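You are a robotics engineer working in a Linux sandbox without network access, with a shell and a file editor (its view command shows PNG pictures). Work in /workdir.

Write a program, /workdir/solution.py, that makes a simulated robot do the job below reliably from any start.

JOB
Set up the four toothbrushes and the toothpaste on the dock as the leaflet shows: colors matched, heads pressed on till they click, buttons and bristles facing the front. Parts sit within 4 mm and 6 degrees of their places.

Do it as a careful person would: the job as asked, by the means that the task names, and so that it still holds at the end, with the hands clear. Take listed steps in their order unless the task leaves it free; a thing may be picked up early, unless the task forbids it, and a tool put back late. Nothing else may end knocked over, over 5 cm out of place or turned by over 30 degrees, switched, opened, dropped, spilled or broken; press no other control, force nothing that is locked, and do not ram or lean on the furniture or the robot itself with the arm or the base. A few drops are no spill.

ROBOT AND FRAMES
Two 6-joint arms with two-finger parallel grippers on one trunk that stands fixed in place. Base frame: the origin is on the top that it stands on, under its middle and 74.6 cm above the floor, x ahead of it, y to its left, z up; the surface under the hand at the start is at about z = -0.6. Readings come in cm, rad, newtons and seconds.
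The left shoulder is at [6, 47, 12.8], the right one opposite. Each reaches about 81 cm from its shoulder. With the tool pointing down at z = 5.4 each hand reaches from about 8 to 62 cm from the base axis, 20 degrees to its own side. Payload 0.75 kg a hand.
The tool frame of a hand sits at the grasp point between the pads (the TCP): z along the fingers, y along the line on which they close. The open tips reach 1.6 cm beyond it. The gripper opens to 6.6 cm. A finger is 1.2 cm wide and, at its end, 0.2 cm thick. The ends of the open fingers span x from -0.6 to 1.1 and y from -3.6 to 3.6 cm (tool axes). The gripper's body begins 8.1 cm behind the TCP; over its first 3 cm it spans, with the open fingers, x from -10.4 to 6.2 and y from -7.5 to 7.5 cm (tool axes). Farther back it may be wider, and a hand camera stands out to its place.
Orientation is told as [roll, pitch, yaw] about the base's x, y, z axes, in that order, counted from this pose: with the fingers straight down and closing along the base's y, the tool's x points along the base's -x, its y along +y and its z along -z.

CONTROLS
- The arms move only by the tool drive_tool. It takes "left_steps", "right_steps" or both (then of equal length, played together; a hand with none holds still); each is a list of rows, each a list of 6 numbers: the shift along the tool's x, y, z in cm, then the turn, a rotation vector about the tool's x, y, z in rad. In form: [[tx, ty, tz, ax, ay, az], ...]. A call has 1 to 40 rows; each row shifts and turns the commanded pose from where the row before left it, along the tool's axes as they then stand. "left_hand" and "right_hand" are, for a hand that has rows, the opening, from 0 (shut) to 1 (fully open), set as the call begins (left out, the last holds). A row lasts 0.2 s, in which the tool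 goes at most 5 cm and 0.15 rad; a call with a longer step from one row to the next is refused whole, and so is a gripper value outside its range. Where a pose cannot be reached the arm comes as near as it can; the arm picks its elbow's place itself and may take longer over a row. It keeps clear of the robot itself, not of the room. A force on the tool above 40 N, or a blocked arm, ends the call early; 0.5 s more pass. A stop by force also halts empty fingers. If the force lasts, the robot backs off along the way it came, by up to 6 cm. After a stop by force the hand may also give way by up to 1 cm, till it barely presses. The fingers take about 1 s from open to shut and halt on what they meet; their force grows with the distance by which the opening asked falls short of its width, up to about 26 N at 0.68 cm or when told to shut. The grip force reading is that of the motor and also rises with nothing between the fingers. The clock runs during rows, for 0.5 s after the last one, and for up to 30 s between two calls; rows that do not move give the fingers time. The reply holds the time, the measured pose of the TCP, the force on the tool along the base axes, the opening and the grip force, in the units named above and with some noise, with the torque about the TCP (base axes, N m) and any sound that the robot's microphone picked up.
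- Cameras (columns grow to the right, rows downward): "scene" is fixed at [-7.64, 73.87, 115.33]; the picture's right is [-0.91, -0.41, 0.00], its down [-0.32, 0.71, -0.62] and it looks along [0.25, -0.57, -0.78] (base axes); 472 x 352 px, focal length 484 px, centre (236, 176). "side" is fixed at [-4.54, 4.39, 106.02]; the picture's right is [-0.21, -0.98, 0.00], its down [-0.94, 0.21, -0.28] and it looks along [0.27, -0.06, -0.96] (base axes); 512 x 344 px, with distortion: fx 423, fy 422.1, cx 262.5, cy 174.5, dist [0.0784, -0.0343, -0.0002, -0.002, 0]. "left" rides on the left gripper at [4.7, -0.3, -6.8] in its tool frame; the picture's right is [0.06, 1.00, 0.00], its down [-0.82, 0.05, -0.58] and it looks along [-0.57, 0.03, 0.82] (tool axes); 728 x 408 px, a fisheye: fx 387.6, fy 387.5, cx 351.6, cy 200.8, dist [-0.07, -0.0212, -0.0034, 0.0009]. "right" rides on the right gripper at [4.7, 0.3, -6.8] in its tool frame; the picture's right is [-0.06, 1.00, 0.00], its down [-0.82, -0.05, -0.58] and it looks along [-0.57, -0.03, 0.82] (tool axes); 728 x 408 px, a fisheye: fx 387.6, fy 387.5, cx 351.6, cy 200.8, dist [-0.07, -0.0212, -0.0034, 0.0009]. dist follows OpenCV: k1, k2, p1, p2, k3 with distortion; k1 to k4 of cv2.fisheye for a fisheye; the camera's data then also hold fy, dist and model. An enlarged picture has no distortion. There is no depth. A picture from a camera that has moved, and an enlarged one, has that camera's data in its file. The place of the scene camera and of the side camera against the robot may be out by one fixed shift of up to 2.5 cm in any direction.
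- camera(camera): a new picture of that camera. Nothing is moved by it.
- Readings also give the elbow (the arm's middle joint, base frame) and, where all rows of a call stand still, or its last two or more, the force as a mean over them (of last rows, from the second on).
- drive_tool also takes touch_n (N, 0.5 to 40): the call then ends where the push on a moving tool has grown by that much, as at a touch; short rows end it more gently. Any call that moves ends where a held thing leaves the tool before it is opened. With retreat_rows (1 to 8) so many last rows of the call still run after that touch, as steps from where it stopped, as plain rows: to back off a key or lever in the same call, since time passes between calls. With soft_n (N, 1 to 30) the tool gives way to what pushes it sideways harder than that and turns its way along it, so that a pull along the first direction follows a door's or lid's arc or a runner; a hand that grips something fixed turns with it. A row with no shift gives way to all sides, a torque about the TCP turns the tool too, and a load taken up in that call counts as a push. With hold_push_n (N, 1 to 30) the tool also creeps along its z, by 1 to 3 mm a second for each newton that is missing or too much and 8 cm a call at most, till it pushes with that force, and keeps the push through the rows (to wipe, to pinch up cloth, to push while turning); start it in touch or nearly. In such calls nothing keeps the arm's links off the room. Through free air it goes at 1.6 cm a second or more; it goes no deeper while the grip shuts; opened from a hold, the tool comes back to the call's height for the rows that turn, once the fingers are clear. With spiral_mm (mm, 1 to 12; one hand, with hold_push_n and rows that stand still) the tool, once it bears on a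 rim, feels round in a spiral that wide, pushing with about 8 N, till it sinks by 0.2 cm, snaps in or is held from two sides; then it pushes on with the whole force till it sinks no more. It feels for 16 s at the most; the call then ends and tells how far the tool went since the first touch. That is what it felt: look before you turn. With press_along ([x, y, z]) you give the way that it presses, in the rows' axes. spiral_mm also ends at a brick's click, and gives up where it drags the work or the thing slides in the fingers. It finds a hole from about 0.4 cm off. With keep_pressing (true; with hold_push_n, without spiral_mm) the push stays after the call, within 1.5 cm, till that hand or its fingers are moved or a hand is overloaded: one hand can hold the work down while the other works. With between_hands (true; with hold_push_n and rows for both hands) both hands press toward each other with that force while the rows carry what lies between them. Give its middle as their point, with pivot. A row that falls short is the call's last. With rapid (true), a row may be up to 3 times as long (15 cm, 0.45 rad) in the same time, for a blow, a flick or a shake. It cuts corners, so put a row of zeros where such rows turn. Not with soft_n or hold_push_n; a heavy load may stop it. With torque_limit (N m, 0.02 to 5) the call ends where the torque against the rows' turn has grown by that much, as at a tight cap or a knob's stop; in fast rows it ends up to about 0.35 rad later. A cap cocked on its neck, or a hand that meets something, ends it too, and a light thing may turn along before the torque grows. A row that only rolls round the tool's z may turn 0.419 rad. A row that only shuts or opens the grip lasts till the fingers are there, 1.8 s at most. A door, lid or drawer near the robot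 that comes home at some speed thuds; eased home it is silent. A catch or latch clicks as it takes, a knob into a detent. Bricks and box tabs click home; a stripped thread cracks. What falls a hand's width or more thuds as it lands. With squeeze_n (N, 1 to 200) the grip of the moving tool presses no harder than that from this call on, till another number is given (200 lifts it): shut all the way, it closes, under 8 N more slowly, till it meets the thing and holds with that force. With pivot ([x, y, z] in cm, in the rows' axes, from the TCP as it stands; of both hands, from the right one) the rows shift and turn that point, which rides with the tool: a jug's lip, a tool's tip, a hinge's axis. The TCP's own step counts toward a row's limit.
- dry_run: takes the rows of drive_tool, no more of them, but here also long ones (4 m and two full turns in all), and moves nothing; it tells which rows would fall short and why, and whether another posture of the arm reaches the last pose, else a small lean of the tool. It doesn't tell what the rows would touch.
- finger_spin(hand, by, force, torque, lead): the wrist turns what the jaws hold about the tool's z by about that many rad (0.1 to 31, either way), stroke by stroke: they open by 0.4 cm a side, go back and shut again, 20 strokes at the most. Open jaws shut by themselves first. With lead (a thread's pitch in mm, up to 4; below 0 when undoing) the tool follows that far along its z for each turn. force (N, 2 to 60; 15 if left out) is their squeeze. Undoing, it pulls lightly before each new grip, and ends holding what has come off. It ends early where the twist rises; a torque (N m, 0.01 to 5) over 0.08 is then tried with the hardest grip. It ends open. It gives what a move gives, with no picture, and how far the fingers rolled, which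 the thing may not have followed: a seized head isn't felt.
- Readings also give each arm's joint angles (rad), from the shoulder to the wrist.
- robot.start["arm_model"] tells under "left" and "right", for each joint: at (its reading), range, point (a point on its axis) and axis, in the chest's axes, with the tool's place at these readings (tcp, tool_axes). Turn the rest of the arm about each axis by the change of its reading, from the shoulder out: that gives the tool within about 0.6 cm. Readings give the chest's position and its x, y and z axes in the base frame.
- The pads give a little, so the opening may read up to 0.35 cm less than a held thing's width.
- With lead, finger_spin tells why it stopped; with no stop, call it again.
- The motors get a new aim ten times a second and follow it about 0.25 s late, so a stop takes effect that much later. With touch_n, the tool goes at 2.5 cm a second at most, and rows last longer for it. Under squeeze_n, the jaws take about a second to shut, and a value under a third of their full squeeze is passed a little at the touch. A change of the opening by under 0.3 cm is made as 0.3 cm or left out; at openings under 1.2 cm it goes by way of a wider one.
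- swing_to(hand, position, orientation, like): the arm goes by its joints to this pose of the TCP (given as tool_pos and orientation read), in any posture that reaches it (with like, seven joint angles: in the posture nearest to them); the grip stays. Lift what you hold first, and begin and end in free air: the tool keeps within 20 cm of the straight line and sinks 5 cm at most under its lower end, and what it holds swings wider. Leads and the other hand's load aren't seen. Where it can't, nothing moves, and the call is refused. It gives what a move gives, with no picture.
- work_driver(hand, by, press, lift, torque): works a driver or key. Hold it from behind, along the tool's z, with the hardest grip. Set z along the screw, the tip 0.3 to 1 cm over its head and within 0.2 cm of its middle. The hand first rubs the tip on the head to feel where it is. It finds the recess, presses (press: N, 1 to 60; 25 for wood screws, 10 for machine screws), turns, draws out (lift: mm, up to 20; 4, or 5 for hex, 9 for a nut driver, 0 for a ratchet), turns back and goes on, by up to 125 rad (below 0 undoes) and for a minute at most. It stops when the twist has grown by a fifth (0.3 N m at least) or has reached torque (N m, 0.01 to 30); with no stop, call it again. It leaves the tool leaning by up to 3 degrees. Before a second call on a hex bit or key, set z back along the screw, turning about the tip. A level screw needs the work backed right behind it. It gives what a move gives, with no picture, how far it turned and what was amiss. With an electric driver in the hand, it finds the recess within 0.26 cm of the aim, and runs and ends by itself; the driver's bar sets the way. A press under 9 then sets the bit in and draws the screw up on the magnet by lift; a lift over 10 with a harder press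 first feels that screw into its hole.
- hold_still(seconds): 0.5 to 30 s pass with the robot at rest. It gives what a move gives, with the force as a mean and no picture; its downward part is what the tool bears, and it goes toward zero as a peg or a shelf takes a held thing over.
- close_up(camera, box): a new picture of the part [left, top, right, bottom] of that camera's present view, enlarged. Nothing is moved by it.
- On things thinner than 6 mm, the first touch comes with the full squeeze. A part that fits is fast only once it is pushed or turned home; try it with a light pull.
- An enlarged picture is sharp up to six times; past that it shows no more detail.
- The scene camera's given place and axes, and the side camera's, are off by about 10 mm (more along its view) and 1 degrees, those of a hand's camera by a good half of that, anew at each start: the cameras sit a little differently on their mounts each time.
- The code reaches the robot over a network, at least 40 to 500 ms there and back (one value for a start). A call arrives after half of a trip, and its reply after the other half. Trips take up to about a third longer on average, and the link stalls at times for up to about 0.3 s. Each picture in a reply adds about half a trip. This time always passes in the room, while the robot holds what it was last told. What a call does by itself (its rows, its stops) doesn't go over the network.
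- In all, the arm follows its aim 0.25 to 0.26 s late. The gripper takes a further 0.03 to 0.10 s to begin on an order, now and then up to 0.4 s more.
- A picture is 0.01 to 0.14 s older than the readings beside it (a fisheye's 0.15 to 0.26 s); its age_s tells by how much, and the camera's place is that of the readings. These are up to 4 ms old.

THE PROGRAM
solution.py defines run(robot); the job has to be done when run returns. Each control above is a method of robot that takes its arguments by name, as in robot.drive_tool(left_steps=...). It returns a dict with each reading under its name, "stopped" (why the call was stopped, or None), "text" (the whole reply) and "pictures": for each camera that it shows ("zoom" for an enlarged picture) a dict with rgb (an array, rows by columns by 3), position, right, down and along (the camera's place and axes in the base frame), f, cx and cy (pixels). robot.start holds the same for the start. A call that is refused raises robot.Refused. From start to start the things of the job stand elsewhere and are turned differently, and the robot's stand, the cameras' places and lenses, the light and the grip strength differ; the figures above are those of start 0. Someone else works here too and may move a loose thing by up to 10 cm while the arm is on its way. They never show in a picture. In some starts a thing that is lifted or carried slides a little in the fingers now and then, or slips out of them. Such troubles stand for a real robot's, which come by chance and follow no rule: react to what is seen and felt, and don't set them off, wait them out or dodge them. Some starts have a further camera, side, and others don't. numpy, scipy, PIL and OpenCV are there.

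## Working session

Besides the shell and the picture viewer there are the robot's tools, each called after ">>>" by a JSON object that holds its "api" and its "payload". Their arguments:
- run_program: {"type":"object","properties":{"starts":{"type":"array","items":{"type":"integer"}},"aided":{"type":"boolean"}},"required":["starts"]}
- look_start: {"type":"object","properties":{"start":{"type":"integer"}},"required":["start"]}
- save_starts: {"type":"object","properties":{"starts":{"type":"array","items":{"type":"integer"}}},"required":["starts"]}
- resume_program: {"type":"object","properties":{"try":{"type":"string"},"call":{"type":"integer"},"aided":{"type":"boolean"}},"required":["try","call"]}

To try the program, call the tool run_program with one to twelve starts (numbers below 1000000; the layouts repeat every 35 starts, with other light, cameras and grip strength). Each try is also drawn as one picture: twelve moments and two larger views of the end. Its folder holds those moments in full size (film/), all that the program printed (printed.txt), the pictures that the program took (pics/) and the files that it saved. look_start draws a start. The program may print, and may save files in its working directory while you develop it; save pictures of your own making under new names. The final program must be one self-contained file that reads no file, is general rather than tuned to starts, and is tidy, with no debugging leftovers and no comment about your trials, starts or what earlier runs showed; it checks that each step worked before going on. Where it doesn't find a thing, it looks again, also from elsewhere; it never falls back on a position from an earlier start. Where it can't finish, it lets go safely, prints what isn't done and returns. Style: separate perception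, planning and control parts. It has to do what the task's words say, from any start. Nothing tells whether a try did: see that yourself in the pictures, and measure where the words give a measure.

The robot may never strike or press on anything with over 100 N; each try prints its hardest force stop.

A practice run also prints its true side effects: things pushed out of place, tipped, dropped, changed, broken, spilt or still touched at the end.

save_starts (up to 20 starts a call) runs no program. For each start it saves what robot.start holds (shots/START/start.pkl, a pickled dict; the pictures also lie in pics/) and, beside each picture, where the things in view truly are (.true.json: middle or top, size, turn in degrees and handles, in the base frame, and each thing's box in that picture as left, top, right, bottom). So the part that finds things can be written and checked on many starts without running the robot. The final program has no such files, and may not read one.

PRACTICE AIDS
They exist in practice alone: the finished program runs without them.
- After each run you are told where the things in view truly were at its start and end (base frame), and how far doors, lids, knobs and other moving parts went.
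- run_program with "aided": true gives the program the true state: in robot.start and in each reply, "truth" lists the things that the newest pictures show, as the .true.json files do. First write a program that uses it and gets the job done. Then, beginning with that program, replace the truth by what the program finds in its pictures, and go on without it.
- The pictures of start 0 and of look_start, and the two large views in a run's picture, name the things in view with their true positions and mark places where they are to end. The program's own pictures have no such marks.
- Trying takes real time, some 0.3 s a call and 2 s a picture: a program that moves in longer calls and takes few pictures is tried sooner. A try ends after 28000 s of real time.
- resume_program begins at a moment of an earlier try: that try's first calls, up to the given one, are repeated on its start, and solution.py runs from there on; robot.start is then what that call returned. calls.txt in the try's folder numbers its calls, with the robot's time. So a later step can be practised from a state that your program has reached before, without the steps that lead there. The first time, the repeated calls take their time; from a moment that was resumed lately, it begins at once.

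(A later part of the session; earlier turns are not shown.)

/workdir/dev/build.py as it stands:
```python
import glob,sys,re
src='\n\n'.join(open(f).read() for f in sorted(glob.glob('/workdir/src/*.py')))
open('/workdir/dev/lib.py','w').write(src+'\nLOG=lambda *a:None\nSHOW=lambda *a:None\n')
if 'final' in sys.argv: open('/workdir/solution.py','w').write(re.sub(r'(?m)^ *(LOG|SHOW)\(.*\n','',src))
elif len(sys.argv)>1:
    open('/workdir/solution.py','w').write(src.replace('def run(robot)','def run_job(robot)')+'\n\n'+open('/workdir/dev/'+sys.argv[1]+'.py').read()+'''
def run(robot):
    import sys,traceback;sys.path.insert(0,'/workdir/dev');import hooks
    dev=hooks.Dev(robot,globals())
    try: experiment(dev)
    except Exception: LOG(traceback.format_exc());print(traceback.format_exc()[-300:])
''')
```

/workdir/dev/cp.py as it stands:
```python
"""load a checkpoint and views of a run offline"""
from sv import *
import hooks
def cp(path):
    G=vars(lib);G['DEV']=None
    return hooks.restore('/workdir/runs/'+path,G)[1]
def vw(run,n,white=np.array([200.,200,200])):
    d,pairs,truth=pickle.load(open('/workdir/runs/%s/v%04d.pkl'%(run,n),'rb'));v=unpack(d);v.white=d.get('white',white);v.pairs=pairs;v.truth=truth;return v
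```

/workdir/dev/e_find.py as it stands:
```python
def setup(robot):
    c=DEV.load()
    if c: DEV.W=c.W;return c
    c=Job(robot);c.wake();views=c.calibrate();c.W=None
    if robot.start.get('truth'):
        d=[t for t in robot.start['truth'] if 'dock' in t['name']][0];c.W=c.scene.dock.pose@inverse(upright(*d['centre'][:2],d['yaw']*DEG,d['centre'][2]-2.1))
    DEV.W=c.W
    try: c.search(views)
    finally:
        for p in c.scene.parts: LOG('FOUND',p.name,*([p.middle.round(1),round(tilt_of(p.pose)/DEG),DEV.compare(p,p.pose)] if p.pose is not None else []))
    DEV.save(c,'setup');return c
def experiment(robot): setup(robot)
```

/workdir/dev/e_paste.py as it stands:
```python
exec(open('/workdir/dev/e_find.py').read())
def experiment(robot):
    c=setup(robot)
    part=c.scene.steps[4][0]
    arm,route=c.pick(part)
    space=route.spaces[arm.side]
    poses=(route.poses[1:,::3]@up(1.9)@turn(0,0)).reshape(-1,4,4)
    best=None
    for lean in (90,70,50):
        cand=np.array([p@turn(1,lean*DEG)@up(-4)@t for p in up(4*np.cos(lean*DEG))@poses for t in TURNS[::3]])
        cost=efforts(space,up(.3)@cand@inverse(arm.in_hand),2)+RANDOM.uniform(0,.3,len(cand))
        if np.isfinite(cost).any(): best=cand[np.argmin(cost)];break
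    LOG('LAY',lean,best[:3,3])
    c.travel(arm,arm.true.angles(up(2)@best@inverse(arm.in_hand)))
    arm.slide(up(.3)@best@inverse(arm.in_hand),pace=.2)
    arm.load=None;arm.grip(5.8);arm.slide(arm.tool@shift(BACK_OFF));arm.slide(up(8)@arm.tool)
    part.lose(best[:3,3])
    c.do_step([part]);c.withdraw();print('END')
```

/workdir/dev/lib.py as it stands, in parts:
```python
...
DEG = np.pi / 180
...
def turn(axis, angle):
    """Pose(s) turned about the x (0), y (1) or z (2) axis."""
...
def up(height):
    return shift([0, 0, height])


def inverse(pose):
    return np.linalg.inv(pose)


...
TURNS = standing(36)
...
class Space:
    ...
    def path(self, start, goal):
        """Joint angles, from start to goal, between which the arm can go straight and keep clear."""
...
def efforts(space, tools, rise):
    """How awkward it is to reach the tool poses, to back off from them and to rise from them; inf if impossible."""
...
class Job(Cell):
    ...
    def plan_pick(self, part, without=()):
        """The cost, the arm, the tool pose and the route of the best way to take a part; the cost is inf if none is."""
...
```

```bash
cd /workdir; sed -i 's/    arm,route=c.pick(part)/    arm,_=c.pick(part);route=c.route(part)/' dev/e_paste.py; python3 dev/build.py e_paste; cd dev; cat > /tmp/t2.py <<'EOF'
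import sys,time; sys.path.insert(0,'/workdir/dev')
from cp import *
c=cp('055_start152/cp0237.pkl')
part=c.scene.steps[4][0]
cost,side,tool,route=c.plan_pick(part);arm=c.arms[side];arm.in_hand=inverse(tool)@part.pose;route=c.route(part)
space=route.spaces[arm.side]
poses=(route.poses[1:,::3]@up(1.9)@turn(0,0)).reshape(-1,4,4)
for lean in (90,70,50):
    cand=np.array([p@turn(1,lean*DEG)@up(-4)@t for p in up(4*np.cos(lean*DEG))@poses for t in TURNS[::3]])
    cost=efforts(space,up(.3)@cand@inverse(arm.in_hand),2)
    print(lean,np.isfinite(cost).sum())
EOF
python3 /tmp/t2.py
```

```text
90 0
70 64
50 143
```

>>> {"api": "run_program", "payload": {"starts": [152,144,145,147], "aided": true}}

```text
start 152: the program ran to its end; ended at 362 s after 198 calls; force stops 0; side effects: none; picture: runs/057_start152/film.png
truly, at the start (base frame, cm): charging dock middle [23.7, 4.2, 1.2], turned -47.0 degrees; toothbrush handle middle [34.0, 23.0, 6.6], turned -140.0 degrees; marker ring middle [19.8, -29.3, 0.8], turned -103.0 degrees; head cover middle [5.2, -21.0, 3.3], turned 141.0 degrees; toothbrush handle middle [29.1, 32.4, 6.6], turned -78.0 degrees; marker ring middle [22.3, -18.6, 0.8], turned -103.0 degrees; head cover middle [47.3, -29.1, 3.3], turned -44.0 degrees; toothbrush handle middle [44.4, 27.1, 6.6], turned -75.0 degrees; marker ring middle [18.5, -34.7, 0.8], turned -103.0 degrees; head cover middle [34.3, -26.5, 3.3], turned 98.0 degrees; toothbrush handle middle [42.0, 17.6, 6.6], turned -91.0 degrees; marker ring middle [21.0, -24.0, 0.8], turned -103.0 degrees; head cover middle [22.3, -11.9, 3.3], turned 130.0 degrees; toothpaste dispenser middle [31.0, 40.2, 6.2], turned -95.0 degrees; brush head middle [17.1, -21.3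, 0.7], turned -12.0 degrees; brush head middle [13.1, -33.4, 3.7], turned -103.0 degrees
truly, at the end (base frame, cm): charging dock middle [23.7, 4.2, 1.2], turned -47.0 degrees; toothbrush handle middle [34.0, 23.0, 6.6], turned -140.0 degrees; marker ring middle [19.8, -29.3, 0.8], turned -103.0 degrees; head cover middle [5.2, -21.0, 3.3], turned 141.0 degrees; toothbrush handle middle [29.1, 32.4, 6.6], turned -78.0 degrees; marker ring middle [22.3, -18.6, 0.8], turned -103.0 degrees; head cover middle [47.3, -29.1, 3.3], turned -44.0 degrees; toothbrush handle middle [44.4, 27.1, 6.6], turned -75.0 degrees; marker ring middle [18.5, -34.7, 0.8], turned -103.0 degrees; head cover middle [34.3, -26.5, 3.3], turned 98.0 degrees; toothbrush handle middle [42.1, 18.2, 6.6], turned -90.0 degrees; marker ring middle [21.0, -24.0, 0.8], turned -103.0 degrees; head cover middle [22.3, -11.9, 3.3], turned 130.0 degrees; toothpaste dispenser middle [32.0, -4.7, 7.6], turned 147.0 degrees; brush head middle [17.1, -21.3, 0.7], turned -12.0 degrees; brush head middle [13.1, -33.4, 3.7], turned -103.0 degrees
END

start 144: the program ran to its end; ended at 394 s after 190 calls; force stops 0; side effects: none; picture: runs/057_start144/film.png
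truly, at the start (base frame, cm): charging dock middle [29.3, 1.3, 1.2], turned 67.0 degrees; toothbrush handle middle [19.4, 30.6, 6.6], turned -104.0 degrees; marker ring middle [28.6, -30.9, 0.9], turned -96.0 degrees; head cover middle [16.3, -38.2, 3.3], turned -94.0 degrees; toothbrush handle middle [15.1, 18.4, 6.6], turned -80.0 degrees; marker ring middle [29.9, -19.9, 0.9], turned -96.0 degrees; head cover middle [47.7, -41.5, 3.3], turned 71.0 degrees; toothbrush handle middle [25.3, 27.9, 6.6], turned -126.0 degrees; marker ring middle [28.0, -36.3, 0.9], turned -96.0 degrees; head cover middle [3.8, -16.2, 3.3], turned -83.0 degrees; toothbrush handle middle [31.2, 30.5, 6.6], turned -60.0 degrees; marker ring middle [29.2, -25.4, 0.9], turned -96.0 degrees; head cover middle [35.6, -50.6, 3.3], turned 105.0 degrees; toothpaste dispenser middle [51.4, 25.0, 6.2], turned -87.0 degrees; brush head middle [23.8, -24.8, 3.7], turned -96.0 degrees; brush head middle [30.5, -44.9, -0.1], turned 134.0 degrees
truly, at the end (base frame, cm): charging dock middle [29.3, 1.3, 1.2], turned 67.0 degrees; toothbrush handle middle [19.4, 30.6, 6.6], turned -104.0 degrees; marker ring middle [28.6, -30.9, 0.9], turned -96.0 degrees; head cover middle [16.3, -38.2, 3.3], turned -94.0 degrees; toothbrush handle middle [15.1, 18.4, 6.6], turned -80.0 degrees; marker ring middle [29.9, -19.9, 0.9], turned -96.0 degrees; head cover middle [47.7, -41.5, 3.3], turned 71.0 degrees; toothbrush handle middle [25.3, 27.9, 6.6], turned -126.0 degrees; marker ring middle [28.0, -36.3, 0.9], turned -96.0 degrees; head cover middle [3.8, -16.2, 3.3], turned -83.0 degrees; toothbrush handle middle [31.2, 30.5, 6.6], turned -60.0 degrees; marker ring middle [29.2, -25.4, 0.9], turned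 -96.0 degrees; head cover middle [35.6, -50.6, 3.3], turned 105.0 degrees; toothpaste dispenser middle [34.1, 12.5, 7.6], turned 45.0 degrees; brush head middle [23.8, -24.8, 3.7], turned -96.0 degrees; brush head middle [30.5, -44.9, -0.1], turned 134.0 degrees
END

start 145: the program ran to its end; ended at 385 s after 187 calls; force stops 0; side effects: none; picture: runs/057_start145/film.png
truly, at the start (base frame, cm): charging dock middle [29.6, 5.6, 2.0], turned 13.0 degrees; toothbrush handle middle [24.4, 33.6, 7.4], turned -76.0 degrees; marker ring middle [28.6, -33.5, 1.7], turned -99.0 degrees; head cover middle [39.6, -43.7, 1.1], turned -122.0 degrees; toothbrush handle middle [23.0, 21.2, 7.4], turned -66.0 degrees; marker ring middle [30.3, -22.7, 1.7], turned -99.0 degrees; head cover middle [15.9, -29.8, 4.1], turned -129.0 degrees; toothbrush handle middle [50.6, 27.8, 7.4], turned -129.0 degrees; marker ring middle [27.7, -38.9, 1.7], turned -99.0 degrees; head cover middle [36.7, -13.0, 4.1], turned -125.0 degrees; toothbrush handle middle [47.0, 19.0, 7.4], turned -120.0 degrees; marker ring middle [29.5, -28.1, 1.7], turned -99.0 degrees; head cover middle [47.5, -31.9, 4.1], turned -95.0 degrees; toothpaste dispenser middle [30.3, 22.8, 7.0], turned -7.0 degrees; brush head middle [24.1, -23.0, 1.5], turned 152.0 degrees; brush head middle [22.4, -42.5, 1.1], turned -110.0 degrees
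truly, at the end (base frame, cm): charging dock middle [29.6, 5.6, 2.0], turned 13.0 degrees; toothbrush handle middle [24.4, 33.6, 7.4], turned -76.0 degrees; marker ring middle [28.6, -33.5, 1.7], turned -99.0 degrees; head cover middle [39.6, -43.7, 1.1], turned -122.0 degrees; toothbrush handle middle [23.0, 21.2, 7.4], turned -66.0 degrees; marker ring middle [30.3, -22.7, 1.7], turned -99.0 degrees; head cover middle [15.9, -29.8, 4.1], turned -129.0 degrees; toothbrush handle middle [50.6, 27.8, 7.4], turned -129.0 degrees; marker ring middle [27.7, -38.9, 1.7], turned -99.0 degrees; head cover middle [36.7, -13.0, 4.1], turned -125.0 degrees; toothbrush handle middle [47.0, 19.0, 7.4], turned -120.0 degrees; marker ring middle [29.5, -28.1, 1.7], turned -99.0 degrees; head cover middle [47.5, -31.9, 4.1], turned -95.0 degrees; toothpaste dispenser middle [41.5, 8.3, 8.4], turned 133.0 degrees; brush head middle [24.1, -23.0, 1.5], turned 152.0 degrees; brush head middle [22.4, -42.5, 1.1], turned -110.0 degrees
END

start 147: the program ran to its end; ended at 401 s after 240 calls; force stops 0; side effects: none; picture: runs/057_start147/film.png
truly, at the start (base frame, cm): charging dock middle [39.3, 0.7, 1.3], turned -108.0 degrees; toothbrush handle middle [33.6, 21.1, 6.7], turned -120.0 degrees; marker ring middle [38.8, -33.9, 0.9], turned -91.0 degrees; head cover middle [17.6, -8.1, 3.4], turned -17.0 degrees; toothbrush handle middle [21.0, 23.6, 6.7], turned -100.0 degrees; marker ring middle [39.0, -22.9, 0.9], turned -91.0 degrees; head cover middle [59.3, -25.4, 3.4], turned 167.0 degrees; toothbrush handle middle [28.8, 33.8, 6.7], turned -110.0 degrees; marker ring middle [38.7, -39.4, 0.9], turned -91.0 degrees; head cover middle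 [32.2, -38.1, 4.2], turned 138.0 degrees; toothbrush handle middle [24.8, 14.9, 6.7], turned -77.0 degrees; marker ring middle [38.9, -28.4, 0.9], turned -91.0 degrees; head cover middle [24.9, -14.0, 3.4], turned 145.0 degrees; toothpaste dispenser middle [26.0, -1.2, 6.3], turned -88.0 degrees; brush head middle [34.0, -30.0, 0.7], turned -154.0 degrees; brush head middle [20.0, -43.3, 0.0], turned 140.0 degrees
truly, at the end (base frame, cm): charging dock middle [39.3, 0.7, 1.3], turned -108.0 degrees; toothbrush handle middle [33.6, 21.1, 6.7], turned -120.0 degrees; marker ring middle [38.8, -33.9, 0.9], turned -91.0 degrees; head cover middle [17.6, -8.1, 3.4], turned -17.0 degrees; toothbrush handle middle [21.0, 23.6, 6.7], turned -100.0 degrees; marker ring middle [39.0, -22.9, 0.9], turned -91.0 degrees; head cover middle [59.3, -25.4, 3.4], turned 167.0 degrees; toothbrush handle middle [28.8, 33.8, 6.7], turned -110.0 degrees; marker ring middle [38.7, -39.4, 0.9], turned -91.0 degrees; head cover middle [32.2, -38.1, 4.2], turned 138.0 degrees; toothbrush handle middle [24.8, 14.9, 6.7], turned -77.0 degrees; marker ring middle [38.9, -28.4, 0.9], turned -91.0 degrees; head cover middle [24.9, -14.0, 3.4], turned 145.0 degrees; toothpaste dispenser middle [35.6, -10.9, 7.7], turned -114.0 degrees; brush head middle [34.0, -30.0, 0.7], turned -154.0 degrees; brush head middle [20.0, -43.3, 0.0], turned 140.0 degrees
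END
```

```bash
cd /workdir; for s in 152 144 145 147; do echo == $s; sed -n '/LAY/,$p' runs/057_start$s/log.txt | grep "LAY\|PICK\|PUT\|SETBACK\|ends\|DONE\|refit teal" | cut -c1-170; done; grep -n "orange handle" runs/057_start152/log.txt | cut -c1-160
```

```text
== 152
 149  267.4    30 LAY 70 [40.759  8.     1.9  ]
 166  307.3    31   refit teal toothpaste 0.913 1.0 [-0.002  0.07   0.041] tilt 89.9 | T [-0.16  0.05 -0.01] tilt 90
 167  307.3    32   ends [ 1.021 -0.052] 0.109
 169  310.4    32   ends [ 2.184 -0.07 ] 0.623
 171  316.7    32   ends [ 3.155 -0.105] -0.417
 171  316.7    32 PICK teal toothpaste 2.016 left 1 pitch 50.132 [35.302 15.339  2.15 ] [-1.116  0.347  2.066  1.101  0.659  1.128]
 174  321.1    32   refit teal toothpaste 0.888 1.0 [-0.019  0.031  0.049] tilt 90.0 | T [-0.14  0.02 -0.04] tilt 90
 178  327.2    33 PUT teal toothpaste True -60.0 hold 6.008  39.359 [-0.883  0.602  1.462 -1.037  0.834  1.518]
 197  356.4    33   refit teal toothpaste 0.782 0.85 [0.016 0.046 0.145] tilt 0.2 | T [-0.1  -0.01 -0.14] tilt 0
 197  356.4    33 DONE teal toothpaste [-0.022  0.044  0.145 -0.004  0.003 -1.042] None
== 144
 143  300.0    27 LAY 70 [11.241  2.     1.9  ]
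 161  335.9    29   refit teal toothpaste 0.867 1.0 [ 0.081  0.022 -0.175] tilt 90.0 | T [ 0.01  0.16 -0.11] tilt 90
 163  339.1    29   ends [ 1.415 -0.001] 0.017
 165  343.2    29   ends [ 2.687 -0.002] 0.769
 167  349.2    29   ends [ 3.353 -0.003] -0.68
 167  349.2    29 PICK teal toothpaste 1.143 left 1 pitch 64.968 [17.226  4.061  2.415] [-1.143  0.569  1.533 -0.425  1.245 -0.936]
 170  353.8    29   refit teal toothpaste 0.933 0.966 [0.021 0.016 0.126] tilt 90.4 | T [-0.01  0.14 -0.19] tilt 90
 174  360.9    29 PUT teal toothpaste True 170.0 hold 6.011  24.924 [-0.457  0.533  1.774 -1.177  1.361  2.318]
 189  387.6    31   refit teal toothpaste 0.851 0.846 [0.066 0.063 0.05 ] tilt 0.4 | T [-0.02 -0.18 -0.14] tilt 0
 189  387.6    31 DONE teal toothpaste [ 0.085 -0.036  0.05  -0.003 -0.007  2.962] None
== 145
 143  288.4    28 LAY 70 [33.121 16.745  1.9  ]
 158  319.3    29   refit teal toothpaste 0.654 1.0 [0.001 0.084 0.03 ] tilt 88.7 | T [ 0.08  0.1  -0.36] tilt 90
 160  322.7    30   ends [-0.059  1.194] 0.114
 162  326.7    30   ends [-0.051  2.051] 0.712
 164  333.5    30   ends [-0.114  3.148] -0.651
 164  333.5    30 PICK teal toothpaste 0.598 left 1 pitch 48.669 [36.717 22.03   2.517] [-0.339  0.413  1.919 -0.797  1.11  -0.862]
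 167  342.7    30   refit teal toothpaste 0.905 0.964 [ 0.07   0.179 -0.358] tilt 89.9 | T [-0.   -0.07 -0.19] tilt 90
 171  350.0    30 PUT teal toothpaste True -10.0 hold 6.101  40.252 [-1.106  0.46   1.686  1.088  0.892 -1.762]
 186  379.1    32   refit teal toothpaste 0.815 0.851 [ 0.007 -0.018  0.132] tilt 0.2 | T [-0.05 -0.03 -0.16] tilt 0
 186  379.1    32 DONE teal toothpaste [ 0.003 -0.019  0.132  0.001  0.003 -0.177] None
== 147
 194  321.7    36 LAY 70 [  9.745 -16.121   1.9  ]
 209  346.1    37   refit teal toothpaste 0.919 1.0 [-0.025  0.027  0.023] tilt 90.1 | T [ 0.05 -0.29 -0.24] tilt 90
 211  348.1    38   ends [1.263 0.001] -0.151
 213  353.7    38   ends [2.475 0.003] 0.771
 215  359.8    38   ends [3.073 0.004] -0.74
 215  359.8    38 PICK teal toothpaste 1.555 right 1 pitch 49.887 [ 15.573 -19.112   2.385] [0.787 0.149 2.396 0.953 0.874 0.782]
 218  364.1    38   refit teal toothpaste 0.89 1.0 [ 0.017 -0.029  0.069] tilt 90.5 | T [ 0.04 -0.26 -0.26] tilt 90
 222  370.4    38 PUT teal toothpaste True -130.0 hold 6.109  40.314 [ 0.544  0.482  1.662  0.938  1.217 -1.988]
 239  395.7    39   refit teal toothpaste 0.881 0.849 [-0.007 -0.046  0.147] tilt 0.3 | T [ 0.   -0.04 -0.15] tilt 0
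 239  395.7    39 DONE teal toothpaste [ 0.046  0.007  0.148  0.001 -0.007 -2.266] None
80:  82  136.2    16   confirm orange handle 0.837 1.0 [-0.005 -0.321  0.113] | T [-0.31  0.23  0.09] tilt 0 dyaw -90.1
126: 138  247.5    29 FOUND orange handle [41.7 17.7  7.4] 0 | T [-0.31  0.23  0.09] tilt 0 dyaw -90.1
166: 165  307.3    31   refit orange handle 0.824 0.529 [0.029 0.417 0.012] tilt 0.3 | T [-0.25  0.12  0.08] tilt 0 dyaw -90.1
```

```bash
cd /workdir; python3 dev/build.py final; python3 dev/lint.py; cp solution.py dev/solution_058.py; rm -rf dev/src_058; cp -r src dev/src_058; wc solution.py; grep -n "LOG\|SHOW\|DEV" solution.py
```

```text
unused top ['run'] twice []
unused attrs set()
unused methods []
long path 31
2474 lines; over 120: [] []
  2474  15287 126755 solution.py
```

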